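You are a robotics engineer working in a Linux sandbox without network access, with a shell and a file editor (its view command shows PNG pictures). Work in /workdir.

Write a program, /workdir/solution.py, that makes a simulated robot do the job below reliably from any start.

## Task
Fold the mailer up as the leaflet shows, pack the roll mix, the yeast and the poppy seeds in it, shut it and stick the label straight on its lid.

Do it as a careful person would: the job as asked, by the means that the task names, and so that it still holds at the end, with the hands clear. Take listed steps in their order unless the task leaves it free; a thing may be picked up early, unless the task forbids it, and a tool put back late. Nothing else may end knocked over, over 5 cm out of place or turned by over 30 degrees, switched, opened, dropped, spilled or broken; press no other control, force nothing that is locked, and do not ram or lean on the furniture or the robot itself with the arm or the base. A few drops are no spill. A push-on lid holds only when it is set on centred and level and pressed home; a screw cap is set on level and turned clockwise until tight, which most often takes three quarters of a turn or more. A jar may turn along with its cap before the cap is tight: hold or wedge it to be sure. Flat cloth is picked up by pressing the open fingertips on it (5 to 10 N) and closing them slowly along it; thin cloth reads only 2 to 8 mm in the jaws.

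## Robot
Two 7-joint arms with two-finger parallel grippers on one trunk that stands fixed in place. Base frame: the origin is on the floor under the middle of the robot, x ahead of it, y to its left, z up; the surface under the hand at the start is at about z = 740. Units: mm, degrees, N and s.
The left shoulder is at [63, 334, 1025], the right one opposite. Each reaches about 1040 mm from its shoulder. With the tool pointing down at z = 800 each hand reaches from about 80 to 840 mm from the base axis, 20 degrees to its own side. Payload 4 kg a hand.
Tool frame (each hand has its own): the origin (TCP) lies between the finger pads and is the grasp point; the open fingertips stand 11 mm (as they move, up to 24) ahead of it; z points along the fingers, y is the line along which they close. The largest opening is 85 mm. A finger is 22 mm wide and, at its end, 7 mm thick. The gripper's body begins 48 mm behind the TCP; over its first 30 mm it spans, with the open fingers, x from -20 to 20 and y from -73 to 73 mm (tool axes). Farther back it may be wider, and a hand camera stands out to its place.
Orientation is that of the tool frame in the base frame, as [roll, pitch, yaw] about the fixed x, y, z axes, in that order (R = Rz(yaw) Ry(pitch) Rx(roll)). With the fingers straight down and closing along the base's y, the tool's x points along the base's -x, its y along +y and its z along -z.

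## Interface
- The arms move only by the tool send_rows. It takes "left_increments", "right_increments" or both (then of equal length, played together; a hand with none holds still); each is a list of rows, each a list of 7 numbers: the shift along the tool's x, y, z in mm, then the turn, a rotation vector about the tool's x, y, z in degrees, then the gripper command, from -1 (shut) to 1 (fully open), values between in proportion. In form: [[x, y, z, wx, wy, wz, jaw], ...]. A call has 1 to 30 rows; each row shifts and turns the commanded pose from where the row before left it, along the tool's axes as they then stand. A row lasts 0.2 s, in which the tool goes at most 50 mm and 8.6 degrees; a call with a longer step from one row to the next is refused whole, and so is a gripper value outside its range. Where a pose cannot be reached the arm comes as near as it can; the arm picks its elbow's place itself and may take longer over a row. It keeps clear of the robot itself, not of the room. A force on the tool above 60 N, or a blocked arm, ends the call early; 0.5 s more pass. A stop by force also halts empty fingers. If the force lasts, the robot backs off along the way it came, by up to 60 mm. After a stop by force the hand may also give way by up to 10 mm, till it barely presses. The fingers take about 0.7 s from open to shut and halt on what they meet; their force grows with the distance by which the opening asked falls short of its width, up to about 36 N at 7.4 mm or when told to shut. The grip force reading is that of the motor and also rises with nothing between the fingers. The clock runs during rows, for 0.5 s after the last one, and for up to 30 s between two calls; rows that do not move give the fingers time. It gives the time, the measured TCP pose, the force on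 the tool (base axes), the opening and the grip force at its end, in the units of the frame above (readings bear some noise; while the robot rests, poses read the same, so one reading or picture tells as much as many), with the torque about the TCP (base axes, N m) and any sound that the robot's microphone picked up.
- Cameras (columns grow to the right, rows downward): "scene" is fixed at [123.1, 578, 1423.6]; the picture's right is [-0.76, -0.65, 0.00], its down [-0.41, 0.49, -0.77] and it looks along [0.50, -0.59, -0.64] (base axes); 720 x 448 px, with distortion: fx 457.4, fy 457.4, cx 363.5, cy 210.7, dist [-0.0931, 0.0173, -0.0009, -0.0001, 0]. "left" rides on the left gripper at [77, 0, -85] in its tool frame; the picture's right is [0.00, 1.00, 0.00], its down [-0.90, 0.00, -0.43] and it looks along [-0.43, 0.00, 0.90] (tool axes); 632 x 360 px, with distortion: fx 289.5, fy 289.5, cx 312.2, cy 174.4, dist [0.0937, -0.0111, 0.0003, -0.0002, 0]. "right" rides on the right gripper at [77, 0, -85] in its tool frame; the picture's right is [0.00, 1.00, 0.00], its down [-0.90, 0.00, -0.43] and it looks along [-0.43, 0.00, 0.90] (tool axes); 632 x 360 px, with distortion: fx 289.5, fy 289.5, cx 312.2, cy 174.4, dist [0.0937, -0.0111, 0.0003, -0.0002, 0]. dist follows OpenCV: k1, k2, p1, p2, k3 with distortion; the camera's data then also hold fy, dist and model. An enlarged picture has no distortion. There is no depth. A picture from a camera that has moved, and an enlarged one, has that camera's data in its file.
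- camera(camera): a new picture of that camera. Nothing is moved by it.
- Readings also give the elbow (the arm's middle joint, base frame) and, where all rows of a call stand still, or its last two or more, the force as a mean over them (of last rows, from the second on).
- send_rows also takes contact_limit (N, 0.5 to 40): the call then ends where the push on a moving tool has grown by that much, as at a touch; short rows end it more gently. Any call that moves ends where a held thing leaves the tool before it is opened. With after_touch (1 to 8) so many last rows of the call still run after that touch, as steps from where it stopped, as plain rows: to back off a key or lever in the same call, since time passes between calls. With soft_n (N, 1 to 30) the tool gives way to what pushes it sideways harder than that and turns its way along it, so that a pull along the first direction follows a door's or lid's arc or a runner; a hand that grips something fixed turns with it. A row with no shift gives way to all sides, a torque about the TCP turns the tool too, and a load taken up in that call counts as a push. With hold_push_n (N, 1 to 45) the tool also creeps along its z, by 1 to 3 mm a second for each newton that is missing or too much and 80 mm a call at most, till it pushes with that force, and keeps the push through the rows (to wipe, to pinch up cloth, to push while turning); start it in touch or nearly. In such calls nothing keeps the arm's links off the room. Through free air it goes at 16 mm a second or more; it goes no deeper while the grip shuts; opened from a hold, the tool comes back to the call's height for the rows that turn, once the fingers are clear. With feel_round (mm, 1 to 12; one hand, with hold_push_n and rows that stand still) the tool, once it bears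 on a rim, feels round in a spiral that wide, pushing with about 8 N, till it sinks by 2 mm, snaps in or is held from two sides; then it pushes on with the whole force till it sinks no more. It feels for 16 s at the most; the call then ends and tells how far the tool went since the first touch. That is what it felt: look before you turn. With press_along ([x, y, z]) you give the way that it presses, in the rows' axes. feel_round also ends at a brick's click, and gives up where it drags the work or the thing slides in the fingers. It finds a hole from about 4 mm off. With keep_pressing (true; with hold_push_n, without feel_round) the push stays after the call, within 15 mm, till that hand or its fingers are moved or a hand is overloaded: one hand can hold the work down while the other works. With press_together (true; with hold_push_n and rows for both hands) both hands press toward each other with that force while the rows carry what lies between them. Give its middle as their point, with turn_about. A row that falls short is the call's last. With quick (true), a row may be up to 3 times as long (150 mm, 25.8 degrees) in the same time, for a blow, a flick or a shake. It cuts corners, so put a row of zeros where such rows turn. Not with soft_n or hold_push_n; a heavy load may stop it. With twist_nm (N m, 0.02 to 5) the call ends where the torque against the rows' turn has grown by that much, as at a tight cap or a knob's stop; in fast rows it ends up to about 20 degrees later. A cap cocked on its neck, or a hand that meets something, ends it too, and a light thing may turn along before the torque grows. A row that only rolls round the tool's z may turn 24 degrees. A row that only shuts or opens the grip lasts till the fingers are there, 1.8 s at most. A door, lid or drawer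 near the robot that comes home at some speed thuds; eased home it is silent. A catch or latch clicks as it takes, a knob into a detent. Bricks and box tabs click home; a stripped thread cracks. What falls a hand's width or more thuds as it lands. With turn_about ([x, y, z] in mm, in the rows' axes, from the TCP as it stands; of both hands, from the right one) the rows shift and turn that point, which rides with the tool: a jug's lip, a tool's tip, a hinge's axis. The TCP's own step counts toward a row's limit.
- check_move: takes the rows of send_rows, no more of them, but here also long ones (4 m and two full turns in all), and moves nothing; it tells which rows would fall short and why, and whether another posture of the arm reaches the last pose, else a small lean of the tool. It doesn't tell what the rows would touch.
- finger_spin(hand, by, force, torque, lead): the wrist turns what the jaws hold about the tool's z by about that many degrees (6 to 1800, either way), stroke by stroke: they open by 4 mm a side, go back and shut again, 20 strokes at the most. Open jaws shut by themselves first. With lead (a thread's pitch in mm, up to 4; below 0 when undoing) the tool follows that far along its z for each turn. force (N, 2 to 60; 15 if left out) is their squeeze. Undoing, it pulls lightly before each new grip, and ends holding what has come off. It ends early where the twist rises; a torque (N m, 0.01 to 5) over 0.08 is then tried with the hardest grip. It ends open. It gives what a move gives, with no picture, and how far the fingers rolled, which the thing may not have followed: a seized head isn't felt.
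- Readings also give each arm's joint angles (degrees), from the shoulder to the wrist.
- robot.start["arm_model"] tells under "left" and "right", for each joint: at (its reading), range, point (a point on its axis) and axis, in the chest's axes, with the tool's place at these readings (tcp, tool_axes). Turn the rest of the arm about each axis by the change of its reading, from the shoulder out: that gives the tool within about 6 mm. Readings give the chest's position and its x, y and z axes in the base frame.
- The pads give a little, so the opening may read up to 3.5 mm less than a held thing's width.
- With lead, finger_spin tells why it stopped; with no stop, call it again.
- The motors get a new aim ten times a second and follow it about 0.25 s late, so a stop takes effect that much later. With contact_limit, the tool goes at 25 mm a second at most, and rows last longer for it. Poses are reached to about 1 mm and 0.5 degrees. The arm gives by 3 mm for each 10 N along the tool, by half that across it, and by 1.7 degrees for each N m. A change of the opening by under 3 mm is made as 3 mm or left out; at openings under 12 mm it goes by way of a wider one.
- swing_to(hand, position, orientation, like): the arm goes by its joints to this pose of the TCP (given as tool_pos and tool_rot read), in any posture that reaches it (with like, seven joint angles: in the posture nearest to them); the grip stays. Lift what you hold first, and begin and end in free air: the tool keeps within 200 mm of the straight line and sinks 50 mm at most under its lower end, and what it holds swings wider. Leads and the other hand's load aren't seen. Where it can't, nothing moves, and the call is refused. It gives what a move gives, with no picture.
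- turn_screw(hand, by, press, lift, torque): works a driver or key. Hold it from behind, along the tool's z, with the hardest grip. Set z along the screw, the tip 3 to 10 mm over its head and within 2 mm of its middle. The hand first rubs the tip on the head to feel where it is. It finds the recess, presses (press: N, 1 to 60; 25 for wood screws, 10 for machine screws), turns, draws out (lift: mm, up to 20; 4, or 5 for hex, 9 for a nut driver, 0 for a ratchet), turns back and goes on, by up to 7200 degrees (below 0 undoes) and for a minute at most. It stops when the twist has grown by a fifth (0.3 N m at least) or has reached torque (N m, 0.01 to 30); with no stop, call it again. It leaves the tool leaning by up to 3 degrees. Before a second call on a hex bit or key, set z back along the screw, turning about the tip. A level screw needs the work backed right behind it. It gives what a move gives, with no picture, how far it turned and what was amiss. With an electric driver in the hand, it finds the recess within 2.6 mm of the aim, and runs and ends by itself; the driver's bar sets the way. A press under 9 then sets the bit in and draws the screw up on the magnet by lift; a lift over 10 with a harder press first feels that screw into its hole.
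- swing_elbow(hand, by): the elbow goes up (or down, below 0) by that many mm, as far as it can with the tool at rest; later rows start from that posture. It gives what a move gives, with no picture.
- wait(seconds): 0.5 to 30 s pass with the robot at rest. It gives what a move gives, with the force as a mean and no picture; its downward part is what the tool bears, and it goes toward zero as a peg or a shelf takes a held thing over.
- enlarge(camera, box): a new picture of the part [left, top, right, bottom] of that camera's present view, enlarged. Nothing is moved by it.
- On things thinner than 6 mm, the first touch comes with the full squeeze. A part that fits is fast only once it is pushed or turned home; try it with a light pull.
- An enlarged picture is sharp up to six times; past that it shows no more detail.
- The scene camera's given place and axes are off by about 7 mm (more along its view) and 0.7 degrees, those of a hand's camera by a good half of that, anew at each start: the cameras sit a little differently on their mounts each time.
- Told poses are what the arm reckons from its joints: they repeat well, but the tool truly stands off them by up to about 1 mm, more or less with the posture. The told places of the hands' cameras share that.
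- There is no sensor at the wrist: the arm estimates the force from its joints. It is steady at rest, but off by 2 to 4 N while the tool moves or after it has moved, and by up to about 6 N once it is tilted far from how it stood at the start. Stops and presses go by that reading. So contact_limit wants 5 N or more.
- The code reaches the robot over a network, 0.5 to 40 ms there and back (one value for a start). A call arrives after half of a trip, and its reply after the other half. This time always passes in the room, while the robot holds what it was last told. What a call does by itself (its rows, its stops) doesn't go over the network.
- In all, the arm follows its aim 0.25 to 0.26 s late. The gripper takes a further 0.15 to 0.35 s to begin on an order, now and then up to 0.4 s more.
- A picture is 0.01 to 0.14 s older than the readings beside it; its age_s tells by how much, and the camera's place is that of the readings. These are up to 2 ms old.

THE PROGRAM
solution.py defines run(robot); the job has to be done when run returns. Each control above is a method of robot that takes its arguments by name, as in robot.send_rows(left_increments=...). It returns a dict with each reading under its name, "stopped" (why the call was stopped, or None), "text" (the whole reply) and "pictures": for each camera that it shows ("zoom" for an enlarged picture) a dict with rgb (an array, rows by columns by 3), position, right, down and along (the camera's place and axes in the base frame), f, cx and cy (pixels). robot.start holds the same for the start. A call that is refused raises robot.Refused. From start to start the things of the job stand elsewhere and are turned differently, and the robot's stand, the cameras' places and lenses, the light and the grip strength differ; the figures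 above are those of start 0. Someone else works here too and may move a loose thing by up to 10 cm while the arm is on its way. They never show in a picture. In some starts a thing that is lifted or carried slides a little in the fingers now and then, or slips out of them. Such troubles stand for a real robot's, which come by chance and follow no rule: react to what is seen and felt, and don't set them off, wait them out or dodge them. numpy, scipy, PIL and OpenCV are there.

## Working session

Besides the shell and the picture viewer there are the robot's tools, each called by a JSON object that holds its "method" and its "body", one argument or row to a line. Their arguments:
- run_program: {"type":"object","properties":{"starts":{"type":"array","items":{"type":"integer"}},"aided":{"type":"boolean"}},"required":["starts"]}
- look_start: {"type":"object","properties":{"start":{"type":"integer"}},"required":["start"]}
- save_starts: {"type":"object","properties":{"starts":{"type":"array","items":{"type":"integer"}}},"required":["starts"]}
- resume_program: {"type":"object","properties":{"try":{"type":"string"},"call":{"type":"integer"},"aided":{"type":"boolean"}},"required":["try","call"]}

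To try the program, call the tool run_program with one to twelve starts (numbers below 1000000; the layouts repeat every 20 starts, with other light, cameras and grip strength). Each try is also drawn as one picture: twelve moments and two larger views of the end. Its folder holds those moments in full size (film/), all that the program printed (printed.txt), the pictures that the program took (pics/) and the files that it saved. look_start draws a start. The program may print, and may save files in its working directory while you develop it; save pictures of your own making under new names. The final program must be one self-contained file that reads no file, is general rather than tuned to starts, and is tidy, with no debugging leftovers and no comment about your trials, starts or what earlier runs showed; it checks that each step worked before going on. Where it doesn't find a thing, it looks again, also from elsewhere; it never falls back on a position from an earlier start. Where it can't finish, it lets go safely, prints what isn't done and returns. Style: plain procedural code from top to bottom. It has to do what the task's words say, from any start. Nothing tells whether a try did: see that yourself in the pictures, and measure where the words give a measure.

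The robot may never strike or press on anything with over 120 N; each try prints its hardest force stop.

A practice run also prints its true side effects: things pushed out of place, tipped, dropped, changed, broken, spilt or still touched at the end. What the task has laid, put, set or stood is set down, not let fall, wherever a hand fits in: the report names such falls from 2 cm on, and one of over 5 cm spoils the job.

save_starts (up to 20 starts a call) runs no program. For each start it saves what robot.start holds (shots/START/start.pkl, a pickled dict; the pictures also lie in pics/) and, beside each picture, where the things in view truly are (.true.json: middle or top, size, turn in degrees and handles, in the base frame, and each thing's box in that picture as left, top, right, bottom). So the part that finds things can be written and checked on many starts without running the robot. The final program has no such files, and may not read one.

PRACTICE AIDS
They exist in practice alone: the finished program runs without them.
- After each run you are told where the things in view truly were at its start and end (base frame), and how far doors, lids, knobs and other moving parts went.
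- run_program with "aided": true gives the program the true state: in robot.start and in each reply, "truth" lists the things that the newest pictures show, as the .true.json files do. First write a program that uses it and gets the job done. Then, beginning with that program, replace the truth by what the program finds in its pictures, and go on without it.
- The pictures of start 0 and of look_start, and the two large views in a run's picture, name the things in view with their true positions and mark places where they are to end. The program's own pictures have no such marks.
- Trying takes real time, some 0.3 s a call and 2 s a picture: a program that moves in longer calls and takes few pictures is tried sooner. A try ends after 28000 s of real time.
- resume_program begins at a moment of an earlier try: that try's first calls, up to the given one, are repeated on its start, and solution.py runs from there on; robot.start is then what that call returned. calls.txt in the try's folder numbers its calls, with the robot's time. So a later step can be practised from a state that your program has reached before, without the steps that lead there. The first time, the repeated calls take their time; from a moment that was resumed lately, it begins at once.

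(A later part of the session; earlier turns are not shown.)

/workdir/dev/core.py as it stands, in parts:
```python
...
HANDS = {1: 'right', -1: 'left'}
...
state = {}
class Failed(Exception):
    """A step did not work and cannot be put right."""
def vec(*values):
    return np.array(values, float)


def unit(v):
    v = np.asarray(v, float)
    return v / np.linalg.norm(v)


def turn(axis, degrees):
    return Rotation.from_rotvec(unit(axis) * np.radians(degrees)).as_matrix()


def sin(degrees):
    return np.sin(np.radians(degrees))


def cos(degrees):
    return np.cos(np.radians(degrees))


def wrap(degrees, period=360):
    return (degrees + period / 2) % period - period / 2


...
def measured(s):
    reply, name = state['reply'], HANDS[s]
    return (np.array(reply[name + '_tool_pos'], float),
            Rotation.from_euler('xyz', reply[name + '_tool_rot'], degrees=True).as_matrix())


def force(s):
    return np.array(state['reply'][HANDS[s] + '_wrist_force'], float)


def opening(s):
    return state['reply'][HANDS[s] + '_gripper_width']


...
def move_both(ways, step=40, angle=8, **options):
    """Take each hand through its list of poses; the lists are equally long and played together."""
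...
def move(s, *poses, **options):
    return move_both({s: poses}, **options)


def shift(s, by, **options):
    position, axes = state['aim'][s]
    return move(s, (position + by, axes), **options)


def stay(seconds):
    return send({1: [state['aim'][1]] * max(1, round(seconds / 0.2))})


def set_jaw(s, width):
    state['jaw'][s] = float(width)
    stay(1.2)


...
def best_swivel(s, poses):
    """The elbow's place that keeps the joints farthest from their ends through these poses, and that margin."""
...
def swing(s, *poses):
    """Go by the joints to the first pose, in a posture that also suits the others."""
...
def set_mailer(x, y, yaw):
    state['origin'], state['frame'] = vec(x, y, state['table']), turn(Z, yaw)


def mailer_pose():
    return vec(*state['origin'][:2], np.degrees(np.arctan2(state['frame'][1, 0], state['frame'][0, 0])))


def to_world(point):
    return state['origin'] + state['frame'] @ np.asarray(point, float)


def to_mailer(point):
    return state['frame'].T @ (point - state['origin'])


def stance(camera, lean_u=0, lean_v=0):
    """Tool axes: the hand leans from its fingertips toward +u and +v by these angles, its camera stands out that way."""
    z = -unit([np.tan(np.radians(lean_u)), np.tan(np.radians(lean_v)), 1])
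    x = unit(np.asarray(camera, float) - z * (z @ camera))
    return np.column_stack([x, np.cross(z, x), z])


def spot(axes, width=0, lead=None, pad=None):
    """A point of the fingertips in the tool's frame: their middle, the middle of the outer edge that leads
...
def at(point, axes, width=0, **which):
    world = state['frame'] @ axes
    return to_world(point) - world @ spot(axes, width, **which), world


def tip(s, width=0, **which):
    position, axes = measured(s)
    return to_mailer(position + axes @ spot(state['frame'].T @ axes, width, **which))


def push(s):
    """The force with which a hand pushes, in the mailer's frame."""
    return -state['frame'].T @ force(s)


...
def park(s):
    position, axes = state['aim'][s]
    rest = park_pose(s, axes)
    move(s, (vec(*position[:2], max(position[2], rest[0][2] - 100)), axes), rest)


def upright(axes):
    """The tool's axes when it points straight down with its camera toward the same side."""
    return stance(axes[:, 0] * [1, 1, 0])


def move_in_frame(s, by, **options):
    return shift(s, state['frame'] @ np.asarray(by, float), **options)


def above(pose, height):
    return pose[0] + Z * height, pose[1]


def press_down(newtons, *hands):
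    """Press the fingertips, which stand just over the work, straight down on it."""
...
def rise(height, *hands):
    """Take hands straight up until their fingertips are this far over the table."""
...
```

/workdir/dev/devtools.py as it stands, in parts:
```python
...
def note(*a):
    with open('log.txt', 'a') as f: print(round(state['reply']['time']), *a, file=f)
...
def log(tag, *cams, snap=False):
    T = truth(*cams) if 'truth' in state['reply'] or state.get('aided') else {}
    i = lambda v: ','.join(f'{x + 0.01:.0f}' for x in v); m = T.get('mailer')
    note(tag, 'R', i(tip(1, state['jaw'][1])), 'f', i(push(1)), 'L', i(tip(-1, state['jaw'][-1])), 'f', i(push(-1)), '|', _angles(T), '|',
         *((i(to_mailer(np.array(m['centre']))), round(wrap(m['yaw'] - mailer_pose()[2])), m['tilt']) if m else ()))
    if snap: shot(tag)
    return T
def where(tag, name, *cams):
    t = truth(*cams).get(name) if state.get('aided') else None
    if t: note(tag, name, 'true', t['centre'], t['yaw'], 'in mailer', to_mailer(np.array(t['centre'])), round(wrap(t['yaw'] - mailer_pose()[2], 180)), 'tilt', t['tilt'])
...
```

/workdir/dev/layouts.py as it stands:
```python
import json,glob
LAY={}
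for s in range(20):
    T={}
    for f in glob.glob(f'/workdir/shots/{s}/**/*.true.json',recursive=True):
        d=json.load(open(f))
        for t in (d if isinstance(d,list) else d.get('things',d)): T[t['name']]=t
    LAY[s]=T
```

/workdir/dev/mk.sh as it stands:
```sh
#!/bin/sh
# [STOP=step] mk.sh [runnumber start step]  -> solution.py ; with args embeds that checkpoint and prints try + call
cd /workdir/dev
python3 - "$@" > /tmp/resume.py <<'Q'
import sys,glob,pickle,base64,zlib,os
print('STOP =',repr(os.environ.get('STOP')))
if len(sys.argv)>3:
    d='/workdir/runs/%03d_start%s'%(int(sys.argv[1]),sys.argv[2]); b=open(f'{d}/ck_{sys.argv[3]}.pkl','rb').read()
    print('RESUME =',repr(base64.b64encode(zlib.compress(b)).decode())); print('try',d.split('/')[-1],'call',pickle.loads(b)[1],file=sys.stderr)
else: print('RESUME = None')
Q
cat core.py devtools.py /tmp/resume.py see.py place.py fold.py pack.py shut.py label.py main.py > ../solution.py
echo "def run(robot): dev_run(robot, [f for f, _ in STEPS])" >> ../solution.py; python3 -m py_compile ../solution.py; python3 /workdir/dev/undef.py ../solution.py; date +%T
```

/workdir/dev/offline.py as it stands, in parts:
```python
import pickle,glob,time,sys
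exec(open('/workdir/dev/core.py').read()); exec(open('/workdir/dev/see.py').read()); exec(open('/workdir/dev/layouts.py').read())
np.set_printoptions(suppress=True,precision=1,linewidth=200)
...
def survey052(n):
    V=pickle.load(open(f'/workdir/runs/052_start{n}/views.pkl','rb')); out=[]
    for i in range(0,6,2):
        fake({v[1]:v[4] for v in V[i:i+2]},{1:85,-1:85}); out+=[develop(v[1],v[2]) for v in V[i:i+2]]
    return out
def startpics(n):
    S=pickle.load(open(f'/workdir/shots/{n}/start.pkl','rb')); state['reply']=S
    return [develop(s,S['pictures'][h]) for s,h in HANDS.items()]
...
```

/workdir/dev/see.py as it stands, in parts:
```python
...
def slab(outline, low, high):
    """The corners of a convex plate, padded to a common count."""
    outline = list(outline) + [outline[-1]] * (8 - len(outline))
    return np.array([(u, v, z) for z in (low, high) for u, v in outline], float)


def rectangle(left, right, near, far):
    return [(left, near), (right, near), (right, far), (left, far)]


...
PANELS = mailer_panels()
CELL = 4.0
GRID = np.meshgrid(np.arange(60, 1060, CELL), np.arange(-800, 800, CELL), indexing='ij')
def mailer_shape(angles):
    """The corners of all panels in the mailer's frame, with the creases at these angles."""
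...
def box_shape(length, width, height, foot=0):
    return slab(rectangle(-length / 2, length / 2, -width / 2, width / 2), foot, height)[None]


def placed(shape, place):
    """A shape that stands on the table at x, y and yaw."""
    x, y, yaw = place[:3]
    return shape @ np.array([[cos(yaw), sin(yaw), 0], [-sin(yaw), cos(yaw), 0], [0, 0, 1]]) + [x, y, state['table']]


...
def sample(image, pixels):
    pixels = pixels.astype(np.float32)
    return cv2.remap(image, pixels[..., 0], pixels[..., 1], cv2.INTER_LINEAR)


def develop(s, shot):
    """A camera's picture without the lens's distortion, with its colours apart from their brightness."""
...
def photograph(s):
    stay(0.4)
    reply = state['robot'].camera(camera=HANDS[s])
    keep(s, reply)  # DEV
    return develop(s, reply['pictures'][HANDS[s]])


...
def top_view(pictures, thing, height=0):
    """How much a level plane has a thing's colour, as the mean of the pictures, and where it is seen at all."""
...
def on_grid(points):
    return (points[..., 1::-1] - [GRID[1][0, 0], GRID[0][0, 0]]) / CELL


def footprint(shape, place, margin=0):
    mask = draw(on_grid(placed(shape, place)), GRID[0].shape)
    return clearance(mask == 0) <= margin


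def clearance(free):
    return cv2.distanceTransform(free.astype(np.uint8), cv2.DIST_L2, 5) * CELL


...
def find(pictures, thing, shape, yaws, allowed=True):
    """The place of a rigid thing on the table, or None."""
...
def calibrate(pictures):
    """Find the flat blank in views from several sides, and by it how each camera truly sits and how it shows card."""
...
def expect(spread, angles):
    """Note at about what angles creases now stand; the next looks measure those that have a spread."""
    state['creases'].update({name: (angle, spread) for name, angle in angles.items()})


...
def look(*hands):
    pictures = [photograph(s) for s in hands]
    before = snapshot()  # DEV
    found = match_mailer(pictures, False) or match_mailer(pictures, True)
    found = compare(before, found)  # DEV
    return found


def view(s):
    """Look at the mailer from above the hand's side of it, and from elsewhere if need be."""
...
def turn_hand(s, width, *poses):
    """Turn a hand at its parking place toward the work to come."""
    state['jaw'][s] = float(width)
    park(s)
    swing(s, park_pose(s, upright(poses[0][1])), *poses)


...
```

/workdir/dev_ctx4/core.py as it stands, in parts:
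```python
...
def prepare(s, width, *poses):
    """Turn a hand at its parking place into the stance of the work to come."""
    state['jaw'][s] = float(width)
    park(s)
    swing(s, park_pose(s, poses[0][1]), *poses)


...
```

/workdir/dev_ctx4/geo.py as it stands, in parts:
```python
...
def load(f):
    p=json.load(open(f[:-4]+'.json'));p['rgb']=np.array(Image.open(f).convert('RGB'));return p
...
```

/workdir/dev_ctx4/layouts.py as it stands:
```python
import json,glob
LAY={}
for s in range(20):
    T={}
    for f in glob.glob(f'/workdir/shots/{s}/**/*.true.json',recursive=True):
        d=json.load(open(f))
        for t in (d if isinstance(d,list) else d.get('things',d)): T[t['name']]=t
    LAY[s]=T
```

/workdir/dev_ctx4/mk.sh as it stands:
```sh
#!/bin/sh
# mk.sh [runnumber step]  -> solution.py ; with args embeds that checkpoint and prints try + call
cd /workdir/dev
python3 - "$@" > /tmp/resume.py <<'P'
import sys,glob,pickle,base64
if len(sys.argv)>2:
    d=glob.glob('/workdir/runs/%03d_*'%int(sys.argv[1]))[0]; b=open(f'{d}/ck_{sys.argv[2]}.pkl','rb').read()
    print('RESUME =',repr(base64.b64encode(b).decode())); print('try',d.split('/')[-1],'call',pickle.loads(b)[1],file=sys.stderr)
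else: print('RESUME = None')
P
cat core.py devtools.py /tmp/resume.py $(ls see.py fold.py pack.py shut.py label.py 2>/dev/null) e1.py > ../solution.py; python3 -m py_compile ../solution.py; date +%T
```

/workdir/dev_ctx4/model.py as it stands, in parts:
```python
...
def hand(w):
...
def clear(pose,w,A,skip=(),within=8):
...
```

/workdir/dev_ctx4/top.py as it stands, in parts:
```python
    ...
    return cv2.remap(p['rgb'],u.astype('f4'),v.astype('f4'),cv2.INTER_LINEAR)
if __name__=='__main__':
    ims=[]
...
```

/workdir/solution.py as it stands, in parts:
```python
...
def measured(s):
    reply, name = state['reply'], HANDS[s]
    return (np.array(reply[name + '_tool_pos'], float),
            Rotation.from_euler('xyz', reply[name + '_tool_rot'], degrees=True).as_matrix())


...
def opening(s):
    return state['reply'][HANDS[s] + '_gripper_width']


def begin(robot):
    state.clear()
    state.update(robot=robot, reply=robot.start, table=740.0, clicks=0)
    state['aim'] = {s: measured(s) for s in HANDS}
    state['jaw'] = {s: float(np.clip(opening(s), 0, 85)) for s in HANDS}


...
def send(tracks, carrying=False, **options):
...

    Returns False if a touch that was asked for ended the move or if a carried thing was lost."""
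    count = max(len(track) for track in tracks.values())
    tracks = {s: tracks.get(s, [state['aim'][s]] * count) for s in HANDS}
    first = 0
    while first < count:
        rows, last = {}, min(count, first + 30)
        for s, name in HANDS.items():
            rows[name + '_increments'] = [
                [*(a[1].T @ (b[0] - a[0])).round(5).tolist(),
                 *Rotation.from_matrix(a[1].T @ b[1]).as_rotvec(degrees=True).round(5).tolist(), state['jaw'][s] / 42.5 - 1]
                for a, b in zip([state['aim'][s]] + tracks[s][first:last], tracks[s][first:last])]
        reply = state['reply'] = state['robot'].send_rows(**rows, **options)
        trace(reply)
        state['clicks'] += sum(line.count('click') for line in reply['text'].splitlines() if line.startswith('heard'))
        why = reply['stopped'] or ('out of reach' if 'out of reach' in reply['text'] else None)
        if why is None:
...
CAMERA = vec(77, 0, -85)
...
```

```bash
cd /workdir/dev && cat > place.py <<'P'


# ---------------------------------------------------------------- making room

def zone(*rectangles):
    return np.array([slab(rectangle(*sides), 0, 1) for sides in rectangles])


# The room that the hands need round the mailer: free of fixtures, free of packs, and free for lifting the left side.
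HAND_ROOM = zone((0, 272, -65, 65), (0, 250, -170, 170), (-100, 195, 0, 285))
FOLD_ROOM = zone((-235, 235, -75, 75), (-190, 190, -145, 145), (-150, 150, 0, 295))
SIDE_ROOM = zone((-262, 0, -80, 80), (-190, 190, -145, 145), (-150, 150, 0, 200))
# The cameras' first places: ahead, out to the hand's side, their heading and their lean.
SURVEY = ((520, 470, 90, -8), (600, 130, 0, -5), (520, -30, -90, 0))


def survey():
    """Look the table over from several sides."""
    for _ in range(3):
        pictures = []
        for s, places in ((1, SURVEY[:1]), (-1, SURVEY[::-1]), (1, SURVEY[1:])):
            for ahead, out, heading, lean in places:
                axes = turn(Z, -s * heading) @ stance(X, lean, 0)
                swing(s, (vec(ahead, -s * out, state['table'] + 450) - axes @ CAMERA, axes))
                pictures.append(photograph(s))
        if calibrate(pictures):
            break
    else:
        raise Failed('the blank is not found')
    bare = (top_view(pictures, 'wood')[0] > 0.45) | footprint(mailer_shape({}), mailer_pose(), 12)
    for name in PACKS:
        state['packs'][name] = find_pack(name, pictures, clearance(~bare) < 50)
    bare = clearance(clearance(~(bare | packs_footprint(25))) < 9) > 9
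    off_table = (bare[:, abs(GRID[1][0]) < 500].mean(1) < 0.55) & (GRID[0][:, 0] < state['origin'][0])
    state['edge'] = GRID[0][off_table, 0].max(initial=GRID[0].min()) + CELL / 2
    state['bare'] = bare | (GRID[0] < state['edge'] + 10)
    state['feeder'] = find_label(pictures)
    note('edge', state['edge'])  # DEV
    park(1)


def packs_footprint(margin, *but):
    return np.any([footprint(pack_shape(name), place, margin) for name, place in state['packs'].items()
                   if place is not None and name not in but] + [np.zeros(GRID[0].shape, bool)], 0)


def packs_within(area):
    return [name for name, place in state['packs'].items() if place is not None and (footprint(pack_shape(name), place) & area).any()]


def left_side_place(place):
    """The left arm cannot press the left wall home close to its shoulder; the mailer may have to go to the right for that."""
    return vec(place[0], min(place[1], 80 + 0.7 * (place[0] - 410)), place[2])


def folding_room(place):
    return footprint(FOLD_ROOM, place) | footprint(SIDE_ROOM, left_side_place(place))


def next_stroke(place, goal, pivot):
    """Where one stroke takes the blank. A large turn is made in parts, about a pivot that has room round it."""
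    twist = wrap(goal[2] - place[2])
    if abs(twist) <= 45:
        return vec(*goal[:2], place[2] + twist)
    middle = place[:2] + 60 * turn(Z, place[2])[:2, 1]
    yaw = place[2] + 45 * np.sign(twist) * (np.linalg.norm(middle - pivot) < 25)
    return vec(*(pivot - 60 * turn(Z, yaw)[:2, 1]), yaw)


def slide_blank(target):
    """Slide and turn the flat blank under the fingertips of both hands."""
    start = mailer_pose()
    points = np.array([(u * k, v, 0) for u, v in ((150, 0), (115, 85), (115, -85), (95, 185), (0, 215), (0, -85)) for k in (1, -1)], float)
    ends = np.array([placed(points, place) for place in (start, target)])
    off_table = ends[..., 0].min(0) < max(state['edge'] + 30, 280)
    downs = {s: at(points[np.argmin(s * ends[..., 1].sum(0) + 1e4 * off_table)] + Z * 7,
                   turn(Z, -(start[2] + target[2]) / 2) @ stance(-Y * s)) for s in HANDS}
    for s in HANDS:
        if state['aim'][s][1][:, 0] @ downs[s][1][:, 0] < 0.5 or state['jaw'][s]:
            turn_hand(s, 0, downs[s])
    move_both({s: [above(downs[s], 150)] for s in HANDS})
    if not look(1, -1) or np.linalg.norm(mailer_pose() - start) > 12:
        return
    move_both({s: [downs[s]] for s in HANDS})
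    press_down(11, 1, -1)
    held = {s: (to_mailer(state['aim'][s][0]), state['frame'].T @ state['aim'][s][1]) for s in HANDS}
    ways = {s: [] for s in HANDS}
    for k in np.linspace(0.14, 1.12, 8):
        set_mailer(*(start + (target - start) * [min(1.12, 1.5 * k), min(1.12, 1.5 * k), k]))
        for s in HANDS:
            ways[s].append((to_world(held[s][0]), state['frame'] @ held[s][1]))
    move_both(ways, step=12, angle=3)
    set_mailer(*target)
    rise(220, 1, -1)


def place_blank():
    """Bring the blank square in front of the robot, where the hands have room to fold it."""
    places = [vec(max(state['edge'] + 145, 405), y, -90) for y in range(-50, 201, 5)]
    goal = min(places, key=lambda place: 20 * (footprint(HAND_ROOM, place) > state['bare']).sum()
               + 60 * len(packs_within(folding_room(place))) + abs(place[1] - 20))
    room = np.minimum(clearance(state['bare']), 255) - 0.1 * np.hypot(GRID[0] - goal[0] - 60, GRID[1] - goal[1])
    best = np.where(GRID[0] > max(state['edge'] + 170, 420), room, -np.inf).argmax()
    pivot = vec(GRID[0].flat[best], GRID[1].flat[best])
    note('goal', goal, 'pivot', pivot)  # DEV
    for _ in range(12):
        place, swept = mailer_pose(), folding_room(goal)
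        if np.linalg.norm(place[:2] - goal[:2]) < 9 and abs(wrap(place[2] - goal[2])) < 3:
            return
        for _ in range(6):
            before, place = place, next_stroke(place, goal, pivot)
            for k in np.linspace(0.2, 1, 5):
                swept |= footprint(mailer_shape({}), before + (place - before) * k, 6)
        for name in packs_within(swept):
            park(1)
            set_aside(name, swept)
        slide_blank(next_stroke(mailer_pose(), goal, pivot))
        if not look(1, -1):
            park(1)
            view(-1)
    raise Failed('the blank cannot be brought into place')
P
cat > fold.py <<'P'


# ---------------------------------------------------------------- folding

def hold(s, point, axes, width=0, newtons=40):
    """Hold the card down with the fingertips of one hand."""
    low = 6 + 11 * abs(axes[2, 0]) + (7 + width / 2) * abs(axes[2, 1])
    state['jaw'][s] = width
    for _ in range(3):
        down = at(point, axes, width)
        move(s, above(down, 140))
        if move(s, above(down, low), contact_limit=12):
            return press_down(newtons, s)
        rise(260, s)
        view(s)
    raise Failed('something is in the way of the hand that is to hold the mailer')


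def lift_flap(s, hinge, inward, camera, length, preloads):
    """Raise a flat flap by the friction of a pad on its edge, while the other hand holds the blank, and pinch it upright."""
    hinge, inward = np.asarray(hinge, float), np.asarray(inward, float)

    def pad(out, height, width=85):
        return at(hinge - inward * out + Z * height, stance(camera, *(-2.5 * inward[:2])), width, pad=inward)

    for preload in preloads:
        state['jaw'][s] = 85
        move(s, pad(length + 10, 90), pad(length + 10, 15))
        move(s, pad(length + 8, -1.5), step=8)
        move(s, pad(length - 4, -1.5), step=4)
        short = (state['aim'][s][0] - measured(s)[0]) @ state['frame'] @ inward - 4
        move_in_frame(-s, -inward * preload * 0.6, step=4)
        move(s, pad(length + short - preload, -1.5), step=4)
        note('preload', preload, f'short {short:.1f}', push(s))  # DEV
        move(s, *[pad(short + (length - preload) * cos(a), (length - preload * 0.6) * sin(a) - 1 + min(a / 5, 3))
                  for a in range(6, 67, 6)], step=8)
        raised = push(s) @ unit(inward - Z) > 4
        log('flap')  # DEV
        move(s, pad(length + 14, 56), step=15)
        move_in_frame(-s, inward * preload * 0.6, step=4)
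        if not raised:
            move(s, (to_world([150 * s, 0, 265]), state['aim'][s][1]))
            look(s)
            continue
        state['jaw'][s] = 36
        move(s, pad(length + 14, 56, 36))
        stay(0.4)
        move(s, *[pad(out, height, 36) for out, height in
                  ((length + 14, 14), (length - 10, 14), (length - 22, 22), (length - 35, 29), (10, 31))], step=10)
        state['jaw'][s] = 0
        stay(0.4)
        move(s, at(hinge + Z * 30, stance(camera)), step=4)
        stay(0.8)
        log(f'pinched {opening(s)}')  # DEV
        if opening(s) > 1.4:
            return
        rise(100, s)
    raise Failed('a flap does not come up')


def lift_front_wall():
    holding = stance(X, 25, 0)
    park(-1)
    prepare(1, 0, at([35, 15, 0], holding))
    hold(1, [35, 15, 0], holding, newtons=42)
    prepare(-1, 85, at([-28, -80, 0], stance(-X)))
    lift_flap(-1, [-28, -59, 0], Y, -X, 57, (14, 15, 16, 17, 17))


def break_back_crease():
    """With the back wall held flat, tip the base up by the pinched front wall."""
    def tipped(angle):
        lean = angle / 3
        return at([-28, 59 - 118 * cos(angle) + 30 * sin(lean), 118 * sin(angle) + 30 * cos(lean)], stance(-X, 0, lean))

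    rise(100, 1)
    hold(1, [35, 100, 0], stance(X, 25, 0))
    move(-1, *[tipped(a) for a in range(6, 61, 6)], step=14)
    stay(8)
    move(-1, *[tipped(a) for a in range(54, 29, -6)], step=14)
    rise(150, 1)
    move(-1, *[tipped(a) for a in range(24, -1, -6)], step=14)
    hold(1, [190, 0, 0], stance(X, 8, 0), 85)
    set_jaw(-1, 30)
    rise(150, -1)
    expect(12, {'front': 48, 'back': 26})
    expect(3, {'lid': 0, 'tuck': 0})


def press_over(s, pressing):
    """Press a wall far over and keep it there, making up for the arm's give, until its crease has set."""
    beyond = 0
    for angle in [140, 144, 148, 151, 154] + [155] * 6:
        position, axes = pressing(angle)
        onward = unit(pressing(angle + 1)[0] - position)
        move(s, (position + onward * beyond, axes), step=5)
        stay(0.4)
        beyond = np.clip(beyond + 0.8 * (position - measured(s)[0]) @ onward, 0, 16)
    log(f'over {beyond:.1f}')  # DEV


def crease_back_wall():
    def behind(angle, r=48, lean=10, u=-30):
        axes, normal = stance(Y, -lean, 0), vec(0, -sin(angle), cos(angle))
        x, y, z = axes.T @ normal
        gap = 1.5 + 11 * abs(x) + 7 * abs(y) + max(0, -z * 28)
        return at(vec(u, 59 + r * cos(angle), 1.5 + r * sin(angle)) - normal * gap, axes)

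    def over():
        return [behind(a, 188, 45, -62) for a in range(20, 131, 10)] + [behind(134, 140, 35, -62), behind(136, 90, 20, -45), behind(137)]

    prepare(-1, 0, behind(20, 188, 45, -110), *over()[::2])
    move(-1, above(behind(20, 188, 45, -130), 130), behind(20, 188, 45, -110), *over(), step=25)
    press_over(-1, behind)
    move(-1, *over()[:4:-1], behind(70, 188, 45, -170), step=25)
    expect(10, {'back': 82})


def crease_front_wall():
    axes = stance(-X)

    def face(angle, r=44):
        return at([-28, -59 - r * cos(angle) - 1.5 * sin(angle), 1.5 + r * sin(angle) - 1.5 * cos(angle)], axes, lead=Y)

    prepare(-1, 0, face(75), face(135))
    over = [at([-28, -105, 22], axes, lead=Y)] + [face(a) for a in range(75, 136, 15)]
    move(-1, at([-28, -130, 120], axes), at([-28, -130, 22], axes))
    move(-1, *over, step=12)
    press_over(-1, face)
    move(-1, *over[:0:-1], at([-28, -100, 44], axes), step=12)
    rise(150, -1)
    expect(10, {'front': 82})


def fold_ears(s):
    """Wipe the two ears of one side round their creases, well past square, since they spring back."""
    def wiper(end, angle, clear=0):
        dodge = np.interp(angle, [40, 100], [0, 1]) * (end > 0)
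        axes = stance(vec(s * cos(60 * dodge), -sin(60 * dodge), 0), (30 - 10 * dodge) * s, np.interp(angle, [0, 50], [0, -14]) * (end > 0))
        along, outward = vec(s * cos(angle), -end * sin(angle), 0), vec(s * sin(angle), end * cos(angle), 0)
        x, y, _ = axes.T @ outward
        radius, height = np.interp(angle, [0, 60], [46, 42]), np.interp(angle, [60, 100], [30, 22])
        return at(vec(95 * s, 60 * end, height) + along * radius + outward * (1.5 + 11 * abs(x) + 8 * abs(y) + clear), axes)

    prepare(s, 0, wiper(1, -45), wiper(1, 125), wiper(-1, 125))
    leaning = stance(X * s, 30 * s, 0)
    for end, ear in ((1, ' back ear'), (-1, ' front ear')):
        move(s, at([165 * s, 125 * end, 160], leaning), at([125 * s, 125 * end, 30], leaning))
        move(s, *[wiper(end, a) for a in range(-35, 126, 10)], step=10)
        log('ear', HANDS[s], 'scene')  # DEV
        stay(6)
        move(s, *[wiper(end, a) for a in range(120, 49, -10)], step=14)
        move(s, wiper(end, 40, 10), at([170 * s, 50 * end, 50], leaning), at([180 * s, 50 * end, 160], leaning))
        expect(20, {HANDS[s] + ear: 70})
    view(s)


def left_ears():
    fold_ears(-1)


def right_ears():
    hold(-1, [-45, 0, 0], stance(-X, -15, 0))
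    rise(150, 1)
    fold_ears(1)


def raise_side_wall(s):
    """Lift the side's outer strip, pinch it and draw the whole side upright by it."""
    axes = stance(-Y)

    def drawn(angle):
        return at([s * (98 + 62 * cos(angle)), 0, 30 + 59 * sin(angle)], axes)

    prepare(s, 85, at([220 * s, 0, 0], axes), drawn(90), at([95 * s, 30, 12], stance(-Y, 0, -40)))
    lift_flap(s, [160 * s, 0, 0], -X * s, -Y, 58.3, (10, 13, 15, 15))
    move(s, *[drawn(a) for a in range(12, 93, 10)], step=12)
    stay(5)
    set_jaw(s, 30)
    rise(160, s)
    log('free', HANDS[s], 'scene')  # DEV


def nudge_walls(s):
    """Push the front wall and the lid upright, so that the ears stand low enough for the side to roll over them."""
    axes = stance(-Y)
    state['jaw'][s] = 0
    move(s, at([65 * s, -105, 160], axes), at([65 * s, -105, 45], axes))
    move(s, at([65 * s, -55, 45], axes, lead=Y), step=10)
    move(s, at([65 * s, -95, 45], axes), at([65 * s, -95, 120], axes), at([60 * s, -10, 255], axes),
         at([55 * s, 140, 255], axes), at([55 * s, 140, 200], axes))
    move(s, at([55 * s, 44, 200], axes, lead=-Y), step=15)
    move(s, at([55 * s, 100, 200], axes), at([55 * s, 100, 255], axes), at([150 * s, 0, 255], axes))
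    log('nudged', HANDS[s], 'scene')  # DEV


def roll_side_wall(s):
    """Roll the inner wall over with one finger while the other one comes down outside the outer wall."""
    axes = stance(-Y)
    state['jaw'][s] = 48
    move(s, at([175 * s, 0, 150], axes, 48, pad=X * s), at([175 * s, 0, 92], axes, 48, pad=X * s))
    move(s, *[at([u * s, 0, z], axes, 48, pad=X * s) for u, z in ((125, 96), (95, 96), (75, 88), (64, 76), (58, 64), (56, 54))], step=10)
    log('roll', HANDS[s], 'scene')  # DEV
    for gap, height in ((42, 45), (34, 37), (24, 30), (14, 27)):
        state['jaw'][s] = gap
        move(s, at([102 * s, 0, height], axes, gap, pad=-X * s), step=3)
    log(f'gap {opening(s)}', HANDS[s], 'scene')  # DEV


def click_side_wall(s):
    """Lean the hand along the wall, which the jaws guide, until its palm presses the wall's top and the tabs snap into their slots."""
    axes = stance(-Y, 0, -40)
    move(s, at([95 * s, 30, 22], axes), step=8, angle=6)
    before, free = state['clicks'], force(s)
    for gap in (9, 8, 9.5, 6.5):
        set_jaw(s, gap)
        for height in (15, 10, 6, 2, -2, -6):
            move(s, at([95 * s, 30, height], axes), step=2.5)
            if (force(s) - free)[2] > (26 if state['clicks'] >= before + 2 else 36):
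                break
        log(f'down {gap} {height} {opening(s)}', HANDS[s], 'scene')  # DEV
        if state['clicks'] >= before + 2:
            break
        state['jaw'][s] = 14
        move(s, at([95 * s, 30, 17], axes), step=5)
    else:
        raise Failed('the tabs of a side wall do not snap into their slots')
    state['jaw'][s] = 24
    move(s, at([95 * s, 30, 20], axes), step=5)
    move(s, at([95 * s, 0, 110], stance(-Y, 0, -20)))
    side = HANDS[s]
    expect(0, {side + ' outer wall': 90, side + ' wall top': 90, side + ' inner wall': 90, side + ' front ear': 90, side + ' back ear': 90})
    expect(3, {'front': 88, 'back': 88})
    log('up', HANDS[s], 'scene')  # DEV


def right_wall():
    raise_side_wall(1)


def right_roll():
    nudge_walls(1)
    roll_side_wall(1)
    click_side_wall(1)


def left_wall():
    holding = stance(X, 15, 0)
    prepare(1, 0, at([45, 0, 0], holding))
    rise(150, -1)
    park(-1)
    way = left_side_place(mailer_pose()) - mailer_pose()
    hold(1, [45, 0, 0], holding, newtons=12)
    shift(1, way * 1.12, step=10)
    set_mailer(*(mailer_pose() + way))
    rise(10, 1)
    press_down(40, 1)
    raise_side_wall(-1)


def left_roll():
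    roll_side_wall(-1)
    click_side_wall(-1)
    rise(150, 1)
P
cat > pack.py <<'P'


# ---------------------------------------------------------------- packing

# Each pack's size, the width that the jaws close on, and its place in the mailer.
PACKS = {'roll mix': ((100, 52, 32), 52, (-25, 2)), 'yeast': ((60, 40, 20), 60, (22, 26)), 'poppy seeds': ((60, 40, 20), 60, (22, -22))}
PITCH = 15


def pack_shape(name):
    return box_shape(*PACKS[name][0])


def find_pack(name, pictures, allowed=True):
    return find(pictures, name, pack_shape(name), range(-90, 90, 6), allowed)


def in_reach(s, pose):
    """The pose, drawn toward the shoulder if the arm is too short for it."""
    position, axes = pose
    span = position - 309.5 * axes[:, 2] - vec(60, -330 * s, 1025)
    level = np.hypot(*span[:2])
    return position - span * [1, 1, 0] * max(0, 1 - np.sqrt(700 ** 2 - span[2] ** 2) / level), axes


def seek_pack(name):
    """Look for a pack where it last lay, then all over the table."""
    axes = upright(state['aim'][-1][1])
    places = [state['packs'][name]] + [to_world([u, v, 0]) for u, v in ((-260, 0), (-260, 200), (-440, 200), (-440, 0), (-100, -40))]
    rise(250, -1)
    for place in places:
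        if place is not None:
            move(-1, in_reach(-1, (vec(*place[:2], state['table'] + 290), axes)))
            place = find_pack(name, [photograph(-1)], state['bare'] & (GRID[0] > state['edge']))
        if place is not None:
            state['packs'][name] = place
            return place
    raise Failed(f'the {name} is not found')


def pack_grip(name, middle, heading, lift=0):
    """The hand's pose on a pack that lies on the table, with its camera toward a heading."""
    size, width, _ = PACKS[name]
    axes = turn(Z, heading) @ stance(X, PITCH, 0)
    return vec(*middle[:2], state['table'] + size[2] - 12 + lift) - axes @ spot(axes, width), axes


def grip_heading(name, place, route):
    """Of the headings at which the jaws fit a pack, the one that best suits the arm and keeps the camera clear."""
    size, width, _ = PACKS[name]
    home = mailer_pose()[2] - 90
    free = state['bare'] > footprint(mailer_shape({name: angle for name, (angle, _) in state['creases'].items()})[[3, 7, 13]], mailer_pose())
    room = clearance(free if state['creases'] else state['bare'])

    def worth(heading):
        camera = on_grid(vec(*place[:2], 0) + turn(Z, heading) @ vec(110, 0, 0))
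        margin = best_swivel(-1, [pack_grip(name, place, heading)] + route(place, heading))[1]
        return min(margin, 12) + min(sample(room, camera[None, None])[0, 0], 45) / 4 - abs(heading - home) / 40

    return max(home + wrap(place[2] + 90 * (width == size[0]) - home, 180) + vec(-180, 0, 180), key=worth)


def holds_pack(name):
    return opening(-1) > PACKS[name][1] - 1.8


def carry_pack(name, route):
    """Pick a pack up and carry it along a route; returns whether it has arrived."""
    width = PACKS[name][1]
    place = seek_pack(name)
    heading = grip_heading(name, place, route)
    turn_hand(-1, width + 18, pack_grip(name, place, heading), *route(place, heading))
    move(-1, in_reach(-1, pack_grip(name, place, heading, 220)), in_reach(-1, pack_grip(name, place, heading, 75)))
    closer = find_pack(name, [photograph(-1)], np.hypot(GRID[0] - place[0], GRID[1] - place[1]) < 20)
    where('hover', name, 'left')  # DEV
    if closer is None or abs(wrap(closer[2] - place[2], 180)) > 15:
        return False
    place, heading = closer, heading + wrap(closer[2] - place[2], 180)
    move(-1, pack_grip(name, place, heading, 35))
    if not move(-1, pack_grip(name, place, heading), contact_limit=8):
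        return False
    set_jaw(-1, width - 3)
    note('grip', name, heading, opening(-1), state['reply']['left_grip_force'])  # DEV
    if (holds_pack(name) and move(-1, pack_grip(name, place, heading, 10), step=5, carrying=True)
            and move(-1, *route(place, heading), step=30, carrying=True) and holds_pack(name)):
        return True
    where('lost', name, 'left', 'scene')  # DEV
    state['packs'][name] = vec(*measured(-1)[0][:2], 0)
    set_jaw(-1, 85)
    return False


def set_down(name, lift):
    """Lower a pack that is so high over its place until it stands, and let go of it."""
    start = state['aim'][-1]
    move(-1, above(start, -lift - 1), step=5, contact_limit=6, carrying=True)
    log('laid')  # DEV
    set_jaw(-1, PACKS[name][1] + 6)


def set_aside(name, taken):
    """Move a pack to the nearest free place outside an area."""
    def route(place, heading):
        room = clearance(state['bare'] > (taken | packs_footprint(15, name) | (GRID[0] < max(state['edge'], 250))))
        worth = 10 * np.minimum(room, np.hypot(*PACKS[name][0][:2]) / 2 + 14) - np.hypot(GRID[0] - place[0], GRID[1] - place[1])
        best = (worth - 3 * np.maximum(np.hypot(GRID[0] - 60, GRID[1] - 330) - 580, 0)).argmax()
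        state['aside'] = vec(GRID[0].flat[best], GRID[1].flat[best], place[2])
        return [pack_grip(name, middle, heading, 40) for middle in (place, state['aside'])]

    for _ in range(4):
        if carry_pack(name, route):
            set_down(name, 40)
            state['packs'][name] = state['aside']
            rise(150, -1)
            return
    raise Failed(f'the {name} cannot be moved out of the way')


def put_in(name):
    u, v = PACKS[name][2]

    def route(place, heading):
        home, lies = mailer_pose()[2] - 90, to_mailer(vec(*place[:2], 0))
        aside, beside, laid = (to_world(point) for point in ([min(lies[0], -235), lies[1], 0], [-235, v, 0], [u, v, 0]))
        return ([pack_grip(name, place, heading, 40), pack_grip(name, aside, heading, 40)]
                + [pack_grip(name, aside + (beside - aside) * k, heading + (home - heading) * k, 40) for k in np.linspace(0.2, 1, 5)]
                + [pack_grip(name, to_world([-150, v, 0]), home, 74), pack_grip(name, laid, home, 74)])

    for _ in range(5):
        if carry_pack(name, route):
            break
    else:
        raise Failed(f'the {name} cannot be picked up')
    photograph(-1)  # DEV
    where('held', name, 'left')  # DEV
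    look(1)
    set_down(name, 71)
    rise(60, -1)
    if name == 'roll mix':
        axes = stance(-Y, 0, -PITCH)
        state['jaw'][-1] = 0
        move(-1, at([22, 2, 60], axes))
        move(-1, at([22, 2, 16], axes), at([-14.5, 2, 16], axes), at([0, 2, 16], axes), step=10)
    rise(150, -1)
    photograph(-1)  # DEV
    where('packed', name, 'left')  # DEV
    move_in_frame(-1, -X * 200)
    look(1)


def pack_all():
    park(-1)
    prepare(1, 62, at([93, -16, 64], stance(X, 20, 0)))
    move(1, (to_world([215, -20, 265]), state['aim'][1][1]))
    for name in PACKS:
        put_in(name)
P
cat > shut.py <<'P'


# ---------------------------------------------------------------- shutting

def steady(s):
    """Hold the tray down by the top of a side wall, outside the lid's way."""
    def down():
        return at([93 * s, -16, 63.8], stance(X * s, 20 * s, 0), 62, lead=-X * s)

    prepare(s, 62, down())
    move(s, above(down(), 130), above(down(), 6))
    press_down(30, s)


def fold_wing(s):
    """Wipe a wing of the upright lid round its crease and squeeze it against the lid."""
    axes = stance(X * s, 55 * s, 0)

    def pad(u, v, z=112, width=42):
        return at([u * s, v, z], axes, width, pad=Y, lead=-X * s)

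    prepare(s, 42, pad(126, 78), pad(56, 33))
    move(s, pad(190, 78, 180), pad(160, 78))
    move(s, *[pad(87 + 40 * cos(a) + 1.5 * sin(a), 66 - 40 * sin(a) + 1.5 * cos(a)) for a in range(-15, 91, 15)], step=10)
    move(s, pad(75, 28), pad(64, 32.5), pad(56, 33), step=8)
    state['jaw'][s] = 13
    move(s, pad(56, 47.5, width=13), step=5)
    stay(8)
    log(f'squeezed {opening(s)}', HANDS[s], 'scene')  # DEV
    set_jaw(s, 42)
    move(s, pad(64, 32.5), pad(75, 28), pad(100, 26), pad(150, 26, 170), step=14)
    expect(20, {HANDS[s] + ' wing': 90})
    move(s, pad(170, 0, 220))
    view(s)


def crease_tuck():
    """Pinch the tuck flap and bend it forward, but not so far that it loses its spring."""
    def pinch(angle, u=52):
        tuck, lid = angle * 7 / 8, -angle / 8
        return at([u, 59 - 114.7 * sin(lid) - 28 * sin(tuck), 59.7 + 114.7 * cos(lid) + 28 * cos(tuck)],
                  turn(X, tuck) @ stance(X, 78, 0))

    state['jaw'][1] = 36
    move(1, above(pinch(0, 160), 40), pinch(0, 130))
    move(1, pinch(0), step=20)
    set_jaw(1, 0)
    log(f'tuck pinched {opening(1)}')  # DEV
    if opening(1) < 1.4:
        raise Failed('the tuck flap is not between the fingers')
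    move(1, *[pinch(a) for a in range(8, 73, 8)], step=10)
    stay(6)
    move(1, *[pinch(a) for a in range(64, 39, -8)], step=10)
    set_jaw(1, 24)
    move(1, pinch(40, 150), step=20)
    expect(12, {'tuck': 39})
    expect(5, {'lid': 0})
    view(1)


def shut_lid():
    """One finger brings the lid down while the other one pushes the tuck flap in behind the front wall."""
    axes = stance(X, 0, -18)

    def on_lid(angle, out):
        return at([0, 59 - out * sin(angle) + 1.5 * cos(angle), 59.7 + out * cos(angle) + 1.5 * sin(angle)], axes, 76, pad=-Y)

    def front(v, z, width=76):
        return at([0, v, z], axes, width, pad=Y)

    state['jaw'][1] = 76
    move(1, at([150, 60, 260], axes), above(on_lid(-14, 110), 90))
    move(1, on_lid(-14, 110), *[on_lid(a, np.interp(a, [0, 30, 72], [110, 100, 88])) for a in range(0, 73, 8)], step=14)
    log('lid down', 'right', 'scene', snap=True)  # DEV
    for v in (-98, -78, -68, -58, -48):
        move(1, front(v, 64.5), step=5)
        log(f'in{v}', 'right')  # DEV
    for width in (68, 60, 50):
        state['jaw'][1] = width
        move(1, front(-48, 64.5, width), step=2)
        log(f'w{width}', 'right')  # DEV
    move(1, front(-72, 64.5, 50), front(-74, 52, 50), step=5)
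    move(1, front(-74, 42, 50), step=3)
    log('home', 'right', 'scene')  # DEV
    stay(8)
    rise(120, 1)
    rise(150, -1)
    expect(8, {'lid': 88})
    expect(0, {'tuck': 90, 'left wing': 90, 'right wing': 90})
    park(-1)
    view(1)
    log('alone', 'right', 'scene', snap=True)  # DEV


def left_wing():
    park(-1)
    steady(1)
    fold_wing(-1)


def right_wing():
    rise(190, 1)
    park(1)
    steady(-1)
    fold_wing(1)
P
cat > label.py <<'P'


# ---------------------------------------------------------------- the label

LABEL = box_shape(95, 95, 75, 74.5)
LABEL_CORNER = vec(30, -41, 0)
LABEL_PLACE = vec(22, 2, 61.5)


def find_label(pictures, allowed=True):
    """The label's place on its feeder, whose front is the side toward the robot."""
    return find(pictures, 'label', LABEL, range(-135, -45, 5), allowed)


def seek_label():
    axes = upright(state['aim'][1][1])
    for place in [state['feeder']] + [vec(x, y) for x, y in ((500, -250), (680, -250), (680, -430), (500, -430))]:
        if place is not None:
            move(1, in_reach(1, (vec(*place[:2], state['table'] + 290), axes)))
            place = find_label([photograph(1)])
        if place is not None:
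            state['feeder'] = place
            return place
    raise Failed('the label is not found')


def label_grip(heading, pitch=6):
    """Tool axes in the label's frame for a level pinch that comes from its front right."""
    z = vec(0, cos(pitch), -sin(pitch))
    return turn(Z, heading) @ np.column_stack([X, np.cross(z, X), z])


def on_feeder(place, heading, back=0, up=0):
    axes = turn(Z, place[2]) @ label_grip(heading)
    return placed(LABEL_CORNER + Z * (74 + up), place) - axes @ (spot(axes) + Z * back), axes


def push_box(s, toward, distance):
    """Push the shut box across the table with the tips of the open fingers."""
    axes, half = stance(-toward, *(-8 * toward[:2])), abs(toward @ vec(99.5, 60.5, 0))

    def pose(gone, height):
        return at(toward * (gone - half) + Z * height, axes, 85, lead=toward)

    park(-s)
    prepare(s, 85, pose(-25, 25), pose(distance, 25))
    move(s, pose(-25, 130), pose(-25, 25))
    move(s, pose(distance, 25), step=15)
    move(s, pose(distance - 15, 25), pose(distance - 15, 130))
    set_mailer(*to_world(toward * distance)[:2], mailer_pose()[2])
    view(s)


def make_room_for_label():
    """The level hand needs the box well ahead of the robot and clear of the feeder."""
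    place = seek_label()
    left = place[1] + 400 - state['origin'][1]
    if left > 10:
        push_box(1, -X, left)
    if state['origin'][0] < 550:
        push_box(-1, Y, 560 - state['origin'][0])


def take_label():
    park(-1)
    place = seek_label()

    def margin(heading):
        poses = [on_feeder(place, heading, 50, 150), on_feeder(place, heading, 50), on_feeder(place, heading),
                 at(LABEL_PLACE + LABEL_CORNER, label_grip(heading, 16)), at(LABEL_PLACE + LABEL_CORNER + Z * 100, label_grip(heading))]
        wrist = min((position - 309.5 * axes[:, 2])[0] for position, axes in poses)
        return min(best_swivel(1, poses)[1], (wrist - 140) / 4, 12) - abs(heading - 65) / 10

    heading = state['heading'] = max(range(35, 100, 5), key=margin)
    note('heading', heading, margin(heading))  # DEV
    state['jaw'][1] = 26
    swing(1, on_feeder(place, heading, 50, 150), on_feeder(place, heading), at(LABEL_PLACE + LABEL_CORNER, label_grip(heading, 16)))
    move(1, on_feeder(place, heading, 50, -4))
    photograph(1)  # DEV
    move(1, on_feeder(place, heading), step=10)
    set_jaw(1, 0)
    note('label pinched', opening(1))  # DEV
    move(1, on_feeder(place, heading, 0, 90), step=5)
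    photograph(1)  # DEV
    where('lifted', 'label', 'right', 'scene')  # DEV


def lay_label():
    heading = state['heading']

    def held(u, v, z, pitch=6):
        return at(LABEL_PLACE + LABEL_CORNER + [u, v, z], label_grip(heading, pitch))

    watch = at([-70, 0, 110], stance(X, -50, 0))
    turn_hand(-1, 0, watch, at(LABEL_PLACE, stance(X, -20, 0)))
    move(-1, above(watch, 100), watch)
    move(1, held(-7, 7, 100), step=15, angle=4)
    stay(1)
    photograph(1), photograph(-1)  # DEV
    where('hang', 'label', 'left')  # DEV
    move(1, held(-7, 7, 60), step=6)
    photograph(1), photograph(-1)  # DEV
    where('hang60', 'label', 'left')  # DEV
    move(1, *[held(*step) for step in ((-7, 7, 45), (-5, 4, 35, 9), (-3, 2, 25, 12), (-2, 0, 15, 15), (-2, -1, 10, 16))], step=3)
    photograph(-1)  # DEV
    where('laid', 'label', 'left')  # DEV
    axes = stance(X, -20, 0)
    move(-1, at(LABEL_PLACE + Z * 28, axes), at(LABEL_PLACE + Z * 8, axes))
    press_down(12, -1)
    set_jaw(1, 16)
    back = -label_grip(heading, 0)[:2, 2]
    move(1, held(*back * 6, 16, 16), held(*back * 40, 16, 16), step=3)
    move(1, held(*back * 80, 120))
    rise(100, -1)
    park(1)


def press_label():
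    axes = stance(X)
    move(-1, at(LABEL_PLACE + Z * 200, axes))
    photograph(-1)  # DEV
    where('before', 'label', 'left')  # DEV
    for u in (0, -32, 32):
        for v in (0, -32, 32):
            move(-1, at(LABEL_PLACE + [u, v, 12], axes))
            move(-1, at(LABEL_PLACE + [u, v, -12], axes), step=3, contact_limit=8)
            stay(0.6)
            note('press', tip(-1), push(-1))  # DEV
            rise(75, -1)
    move(-1, at(LABEL_PLACE + Z * 200, axes))
    photograph(-1)  # DEV
    where('end', 'label', 'left')  # DEV
    log('end', 'left', 'scene', snap=True)  # DEV
    park(-1)
P
cat > main.py <<'P'


STEPS = [(f, '') for f in (survey, place_blank, lift_front_wall, break_back_crease, crease_back_wall, crease_front_wall, left_ears, right_ears, right_wall, right_roll, left_wall, left_roll, pack_all, left_wing, right_wing, crease_tuck, shut_lid, make_room_for_label, take_label, lay_label, press_label)]
P
sed -i "s/^JOINT_LIMITS = .*/&\nCAMERA = np.array([77, 0, -85.])/" core.py; STOP=left_ears ./mk.sh; python3 - <<'P'
exec(open('/workdir/solution.py').read()); print(list(PANELS)[3],list(PANELS)[7],list(PANELS)[13])
state['table']=740
for ahead,out,heading,lean in SURVEY:
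    axes = turn(Z, heading) @ stance(X, lean, 0); print(best_swivel(-1,[(vec(ahead, out, 1190) - axes @ CAMERA, axes)]))
P
```

```text
unused ['angle_of']
00:28:16
lid right wing left wing
(20, np.float64(27.093048362244204))
(20, np.float64(29.67504835086217))
(20, np.float64(19.09587023922664))
```

```bash
cd /workdir && cat > dev/dry.py <<'P'
import sys,os,pickle,warnings; os.chdir('/tmp')
src=open('/workdir/solution.py').read(); exec(src); exec(open('/workdir/dev/layouts.py').read())
class Fake:
    class Refused(Exception): pass
    def __init__(r,start): r.start=dict(start); r.rep={k:v for k,v in start.items() if k!='pictures'}; r.rep.update(stopped=None,text='heard: click click')
    def put(r,n,p,R):
        r.rep=dict(r.rep); r.rep[n+'_tool_pos']=p; r.rep[n+'_tool_rot']=Rotation.from_matrix(R).as_euler('xyz',degrees=True)
    def send_rows(r,**k):
        for s,n in HANDS.items():
            p,R=state['aim'][s]
            for row in k[n+'_increments']:
                assert np.linalg.norm(row[:3])<=50 and np.linalg.norm(row[3:6])<=8.6 and -1<=row[6]<=1
                p=p+R@row[:3]; R=R@Rotation.from_rotvec(row[3:6],degrees=True).as_matrix()
            if any(any(row[:6]) for row in k[n+'_increments']):
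                m=best_swivel(s,[(p,R)])[1]; key=(_D['step'],n[0]); REACH[key]=min(REACH.get(key,99),m)
            r.put(n,p,R); r.rep[n+'_gripper_width']=state['jaw'][s]+2.8
        r.rep['time']+=len(k['left_increments'])*.2+.5; return r.rep
    def swing_to(r,hand,position,like,orientation):
        r.put(hand,np.array(position),Rotation.from_euler('xyz',orientation,degrees=True).as_matrix()); r.rep['time']+=6; return r.rep
def go(n,files):
    global photograph,look,press_down,push,log,where,note,find_pack,find_label,REACH,keep
    REACH={}; S=pickle.load(open(f'/workdir/shots/{n}/start.pkl','rb')); begin(Fake(S)); _D['poses']=[]
    out=[]; note=lambda *a: out.append(' '.join(map(str,a))) if a[0] in('goal','edge','heading','grip') else None
    log=where=lambda *a,**k:None; look=lambda *a:True; press_down=lambda *a:None; push=lambda s:vec(9*-s,9,-9)
    find_pack,find_label=FP,FL
    V=list(files)
    def photograph(s):
        if not V: return None
        reply,pic=V.pop([v[0] for v in V].index(s))[1:]; keepr=state['reply']; state['reply']=reply; p=develop(s,pic); state['reply']=keepr; return p
    for f,_ in STEPS:
        _D['step']=f.__name__; f()
        if f is survey:
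            find_pack=lambda name,*a: state['packs'][name]; find_label=lambda *a: state['feeder']
    print(n,round(state['reply']['time']),' | '.join(o[:34] for o in out)); print('    ',{k:round(max(v,-99)) for k,v in REACH.items() if v<6})
FP,FL=find_pack,find_label
def files052(n):
    V=pickle.load(open(f'/workdir/runs/052_start{n}/views.pkl','rb')); out=[]
    for i in range(0,6,2):
        r={}
        for v in V[i:i+2]: h=HANDS[v[1]]; r.update({h+'_tool_pos':v[4][0],h+'_tool_rot':Rotation.from_matrix(v[4][1]).as_euler('xyz',degrees=True),h+'_gripper_width':85})
        out+=[(v[1],r,v[2]) for v in V[i:i+2]]
    return out
if __name__=='__main__':
    for n in map(int,sys.argv[1:]): go(n,files052(n))
P
(time python3 dev/dry.py 0 1 2 8 10 11) 2>&1 | tail -30
```

```text
0 935 edge 358.0 | goal [503.  55. -90.] pivot [564.  | grip roll mix -145.2105530901212 5 | grip yeast -188.74380731780104 59. | grip poppy seeds -206.237916434585 | grip roll mix -145.2105530901212 5 | grip yeast -188.74380731780104 59. | grip poppy seeds -206.237916434585 | heading 75 11.0
     {}
1 877 edge 182.0 | goal [405.  90. -90.] pivot [452.  | grip poppy seeds -171.876903648783 | grip roll mix -65.03612932259477 5 | grip yeast -172.90408804112496 59. | grip poppy seeds -171.876903648783 | heading 65 12.0
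     {('left_ears', 'l'): -99, ('right_ears', 'r'): 2, ('left_roll', 'l'): -99, ('make_room_for_label', 'l'): 5, ('lay_label', 'r'): -99}
2 888 edge 262.0 | goal [407. -20. -90.] pivot [460.  | grip yeast -197.44343092945394 59. | grip roll mix -147.23597267197 51. | grip yeast -197.44343092945394 59. | grip poppy seeds -87.7123913683830 | heading 65 12.0
     {('left_ears', 'l'): -99, ('right_ears', 'r'): -99, ('right_roll', 'r'): 5}
8 927 edge 262.0 | goal [407.  15. -90.] pivot [468.  | grip roll mix 73.08131036164619 51 | grip yeast -28.600344967749777 59. | grip roll mix -106.91868963835384  | grip yeast -208.60034496774978 59. | grip poppy seeds -182.664764966540 | heading 65 12.0
     {('left_ears', 'l'): -99, ('right_ears', 'r'): -99, ('left_roll', 'l'): 6}
10 909 edge 206.0 | goal [405. -15. -90.] pivot [464.  | grip roll mix -184.72498580435155  | grip poppy seeds -90.3517227659382 | grip roll mix -184.72498580435155  | grip yeast 29.462269497885814 59.8 | grip poppy seeds -90.3517227659382 | heading 65 12.0
     {('left_ears', 'l'): -99, ('right_ears', 'r'): -99, ('right_roll', 'r'): 5}
11 906 edge 310.0 | goal [455. 130. -90.] pivot [516.  | grip roll mix -194.89194860741645  | grip yeast -205.70289579500542 59. | grip roll mix -194.89194860741648  | grip yeast -205.70289579500542 59. | grip poppy seeds -42.9045628014558 | heading 65 12.0
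     {('left_roll', 'l'): -99, ('lay_label', 'r'): -99}

real	0m16.318s
user	0m16.375s
sys	0m0.316s
```

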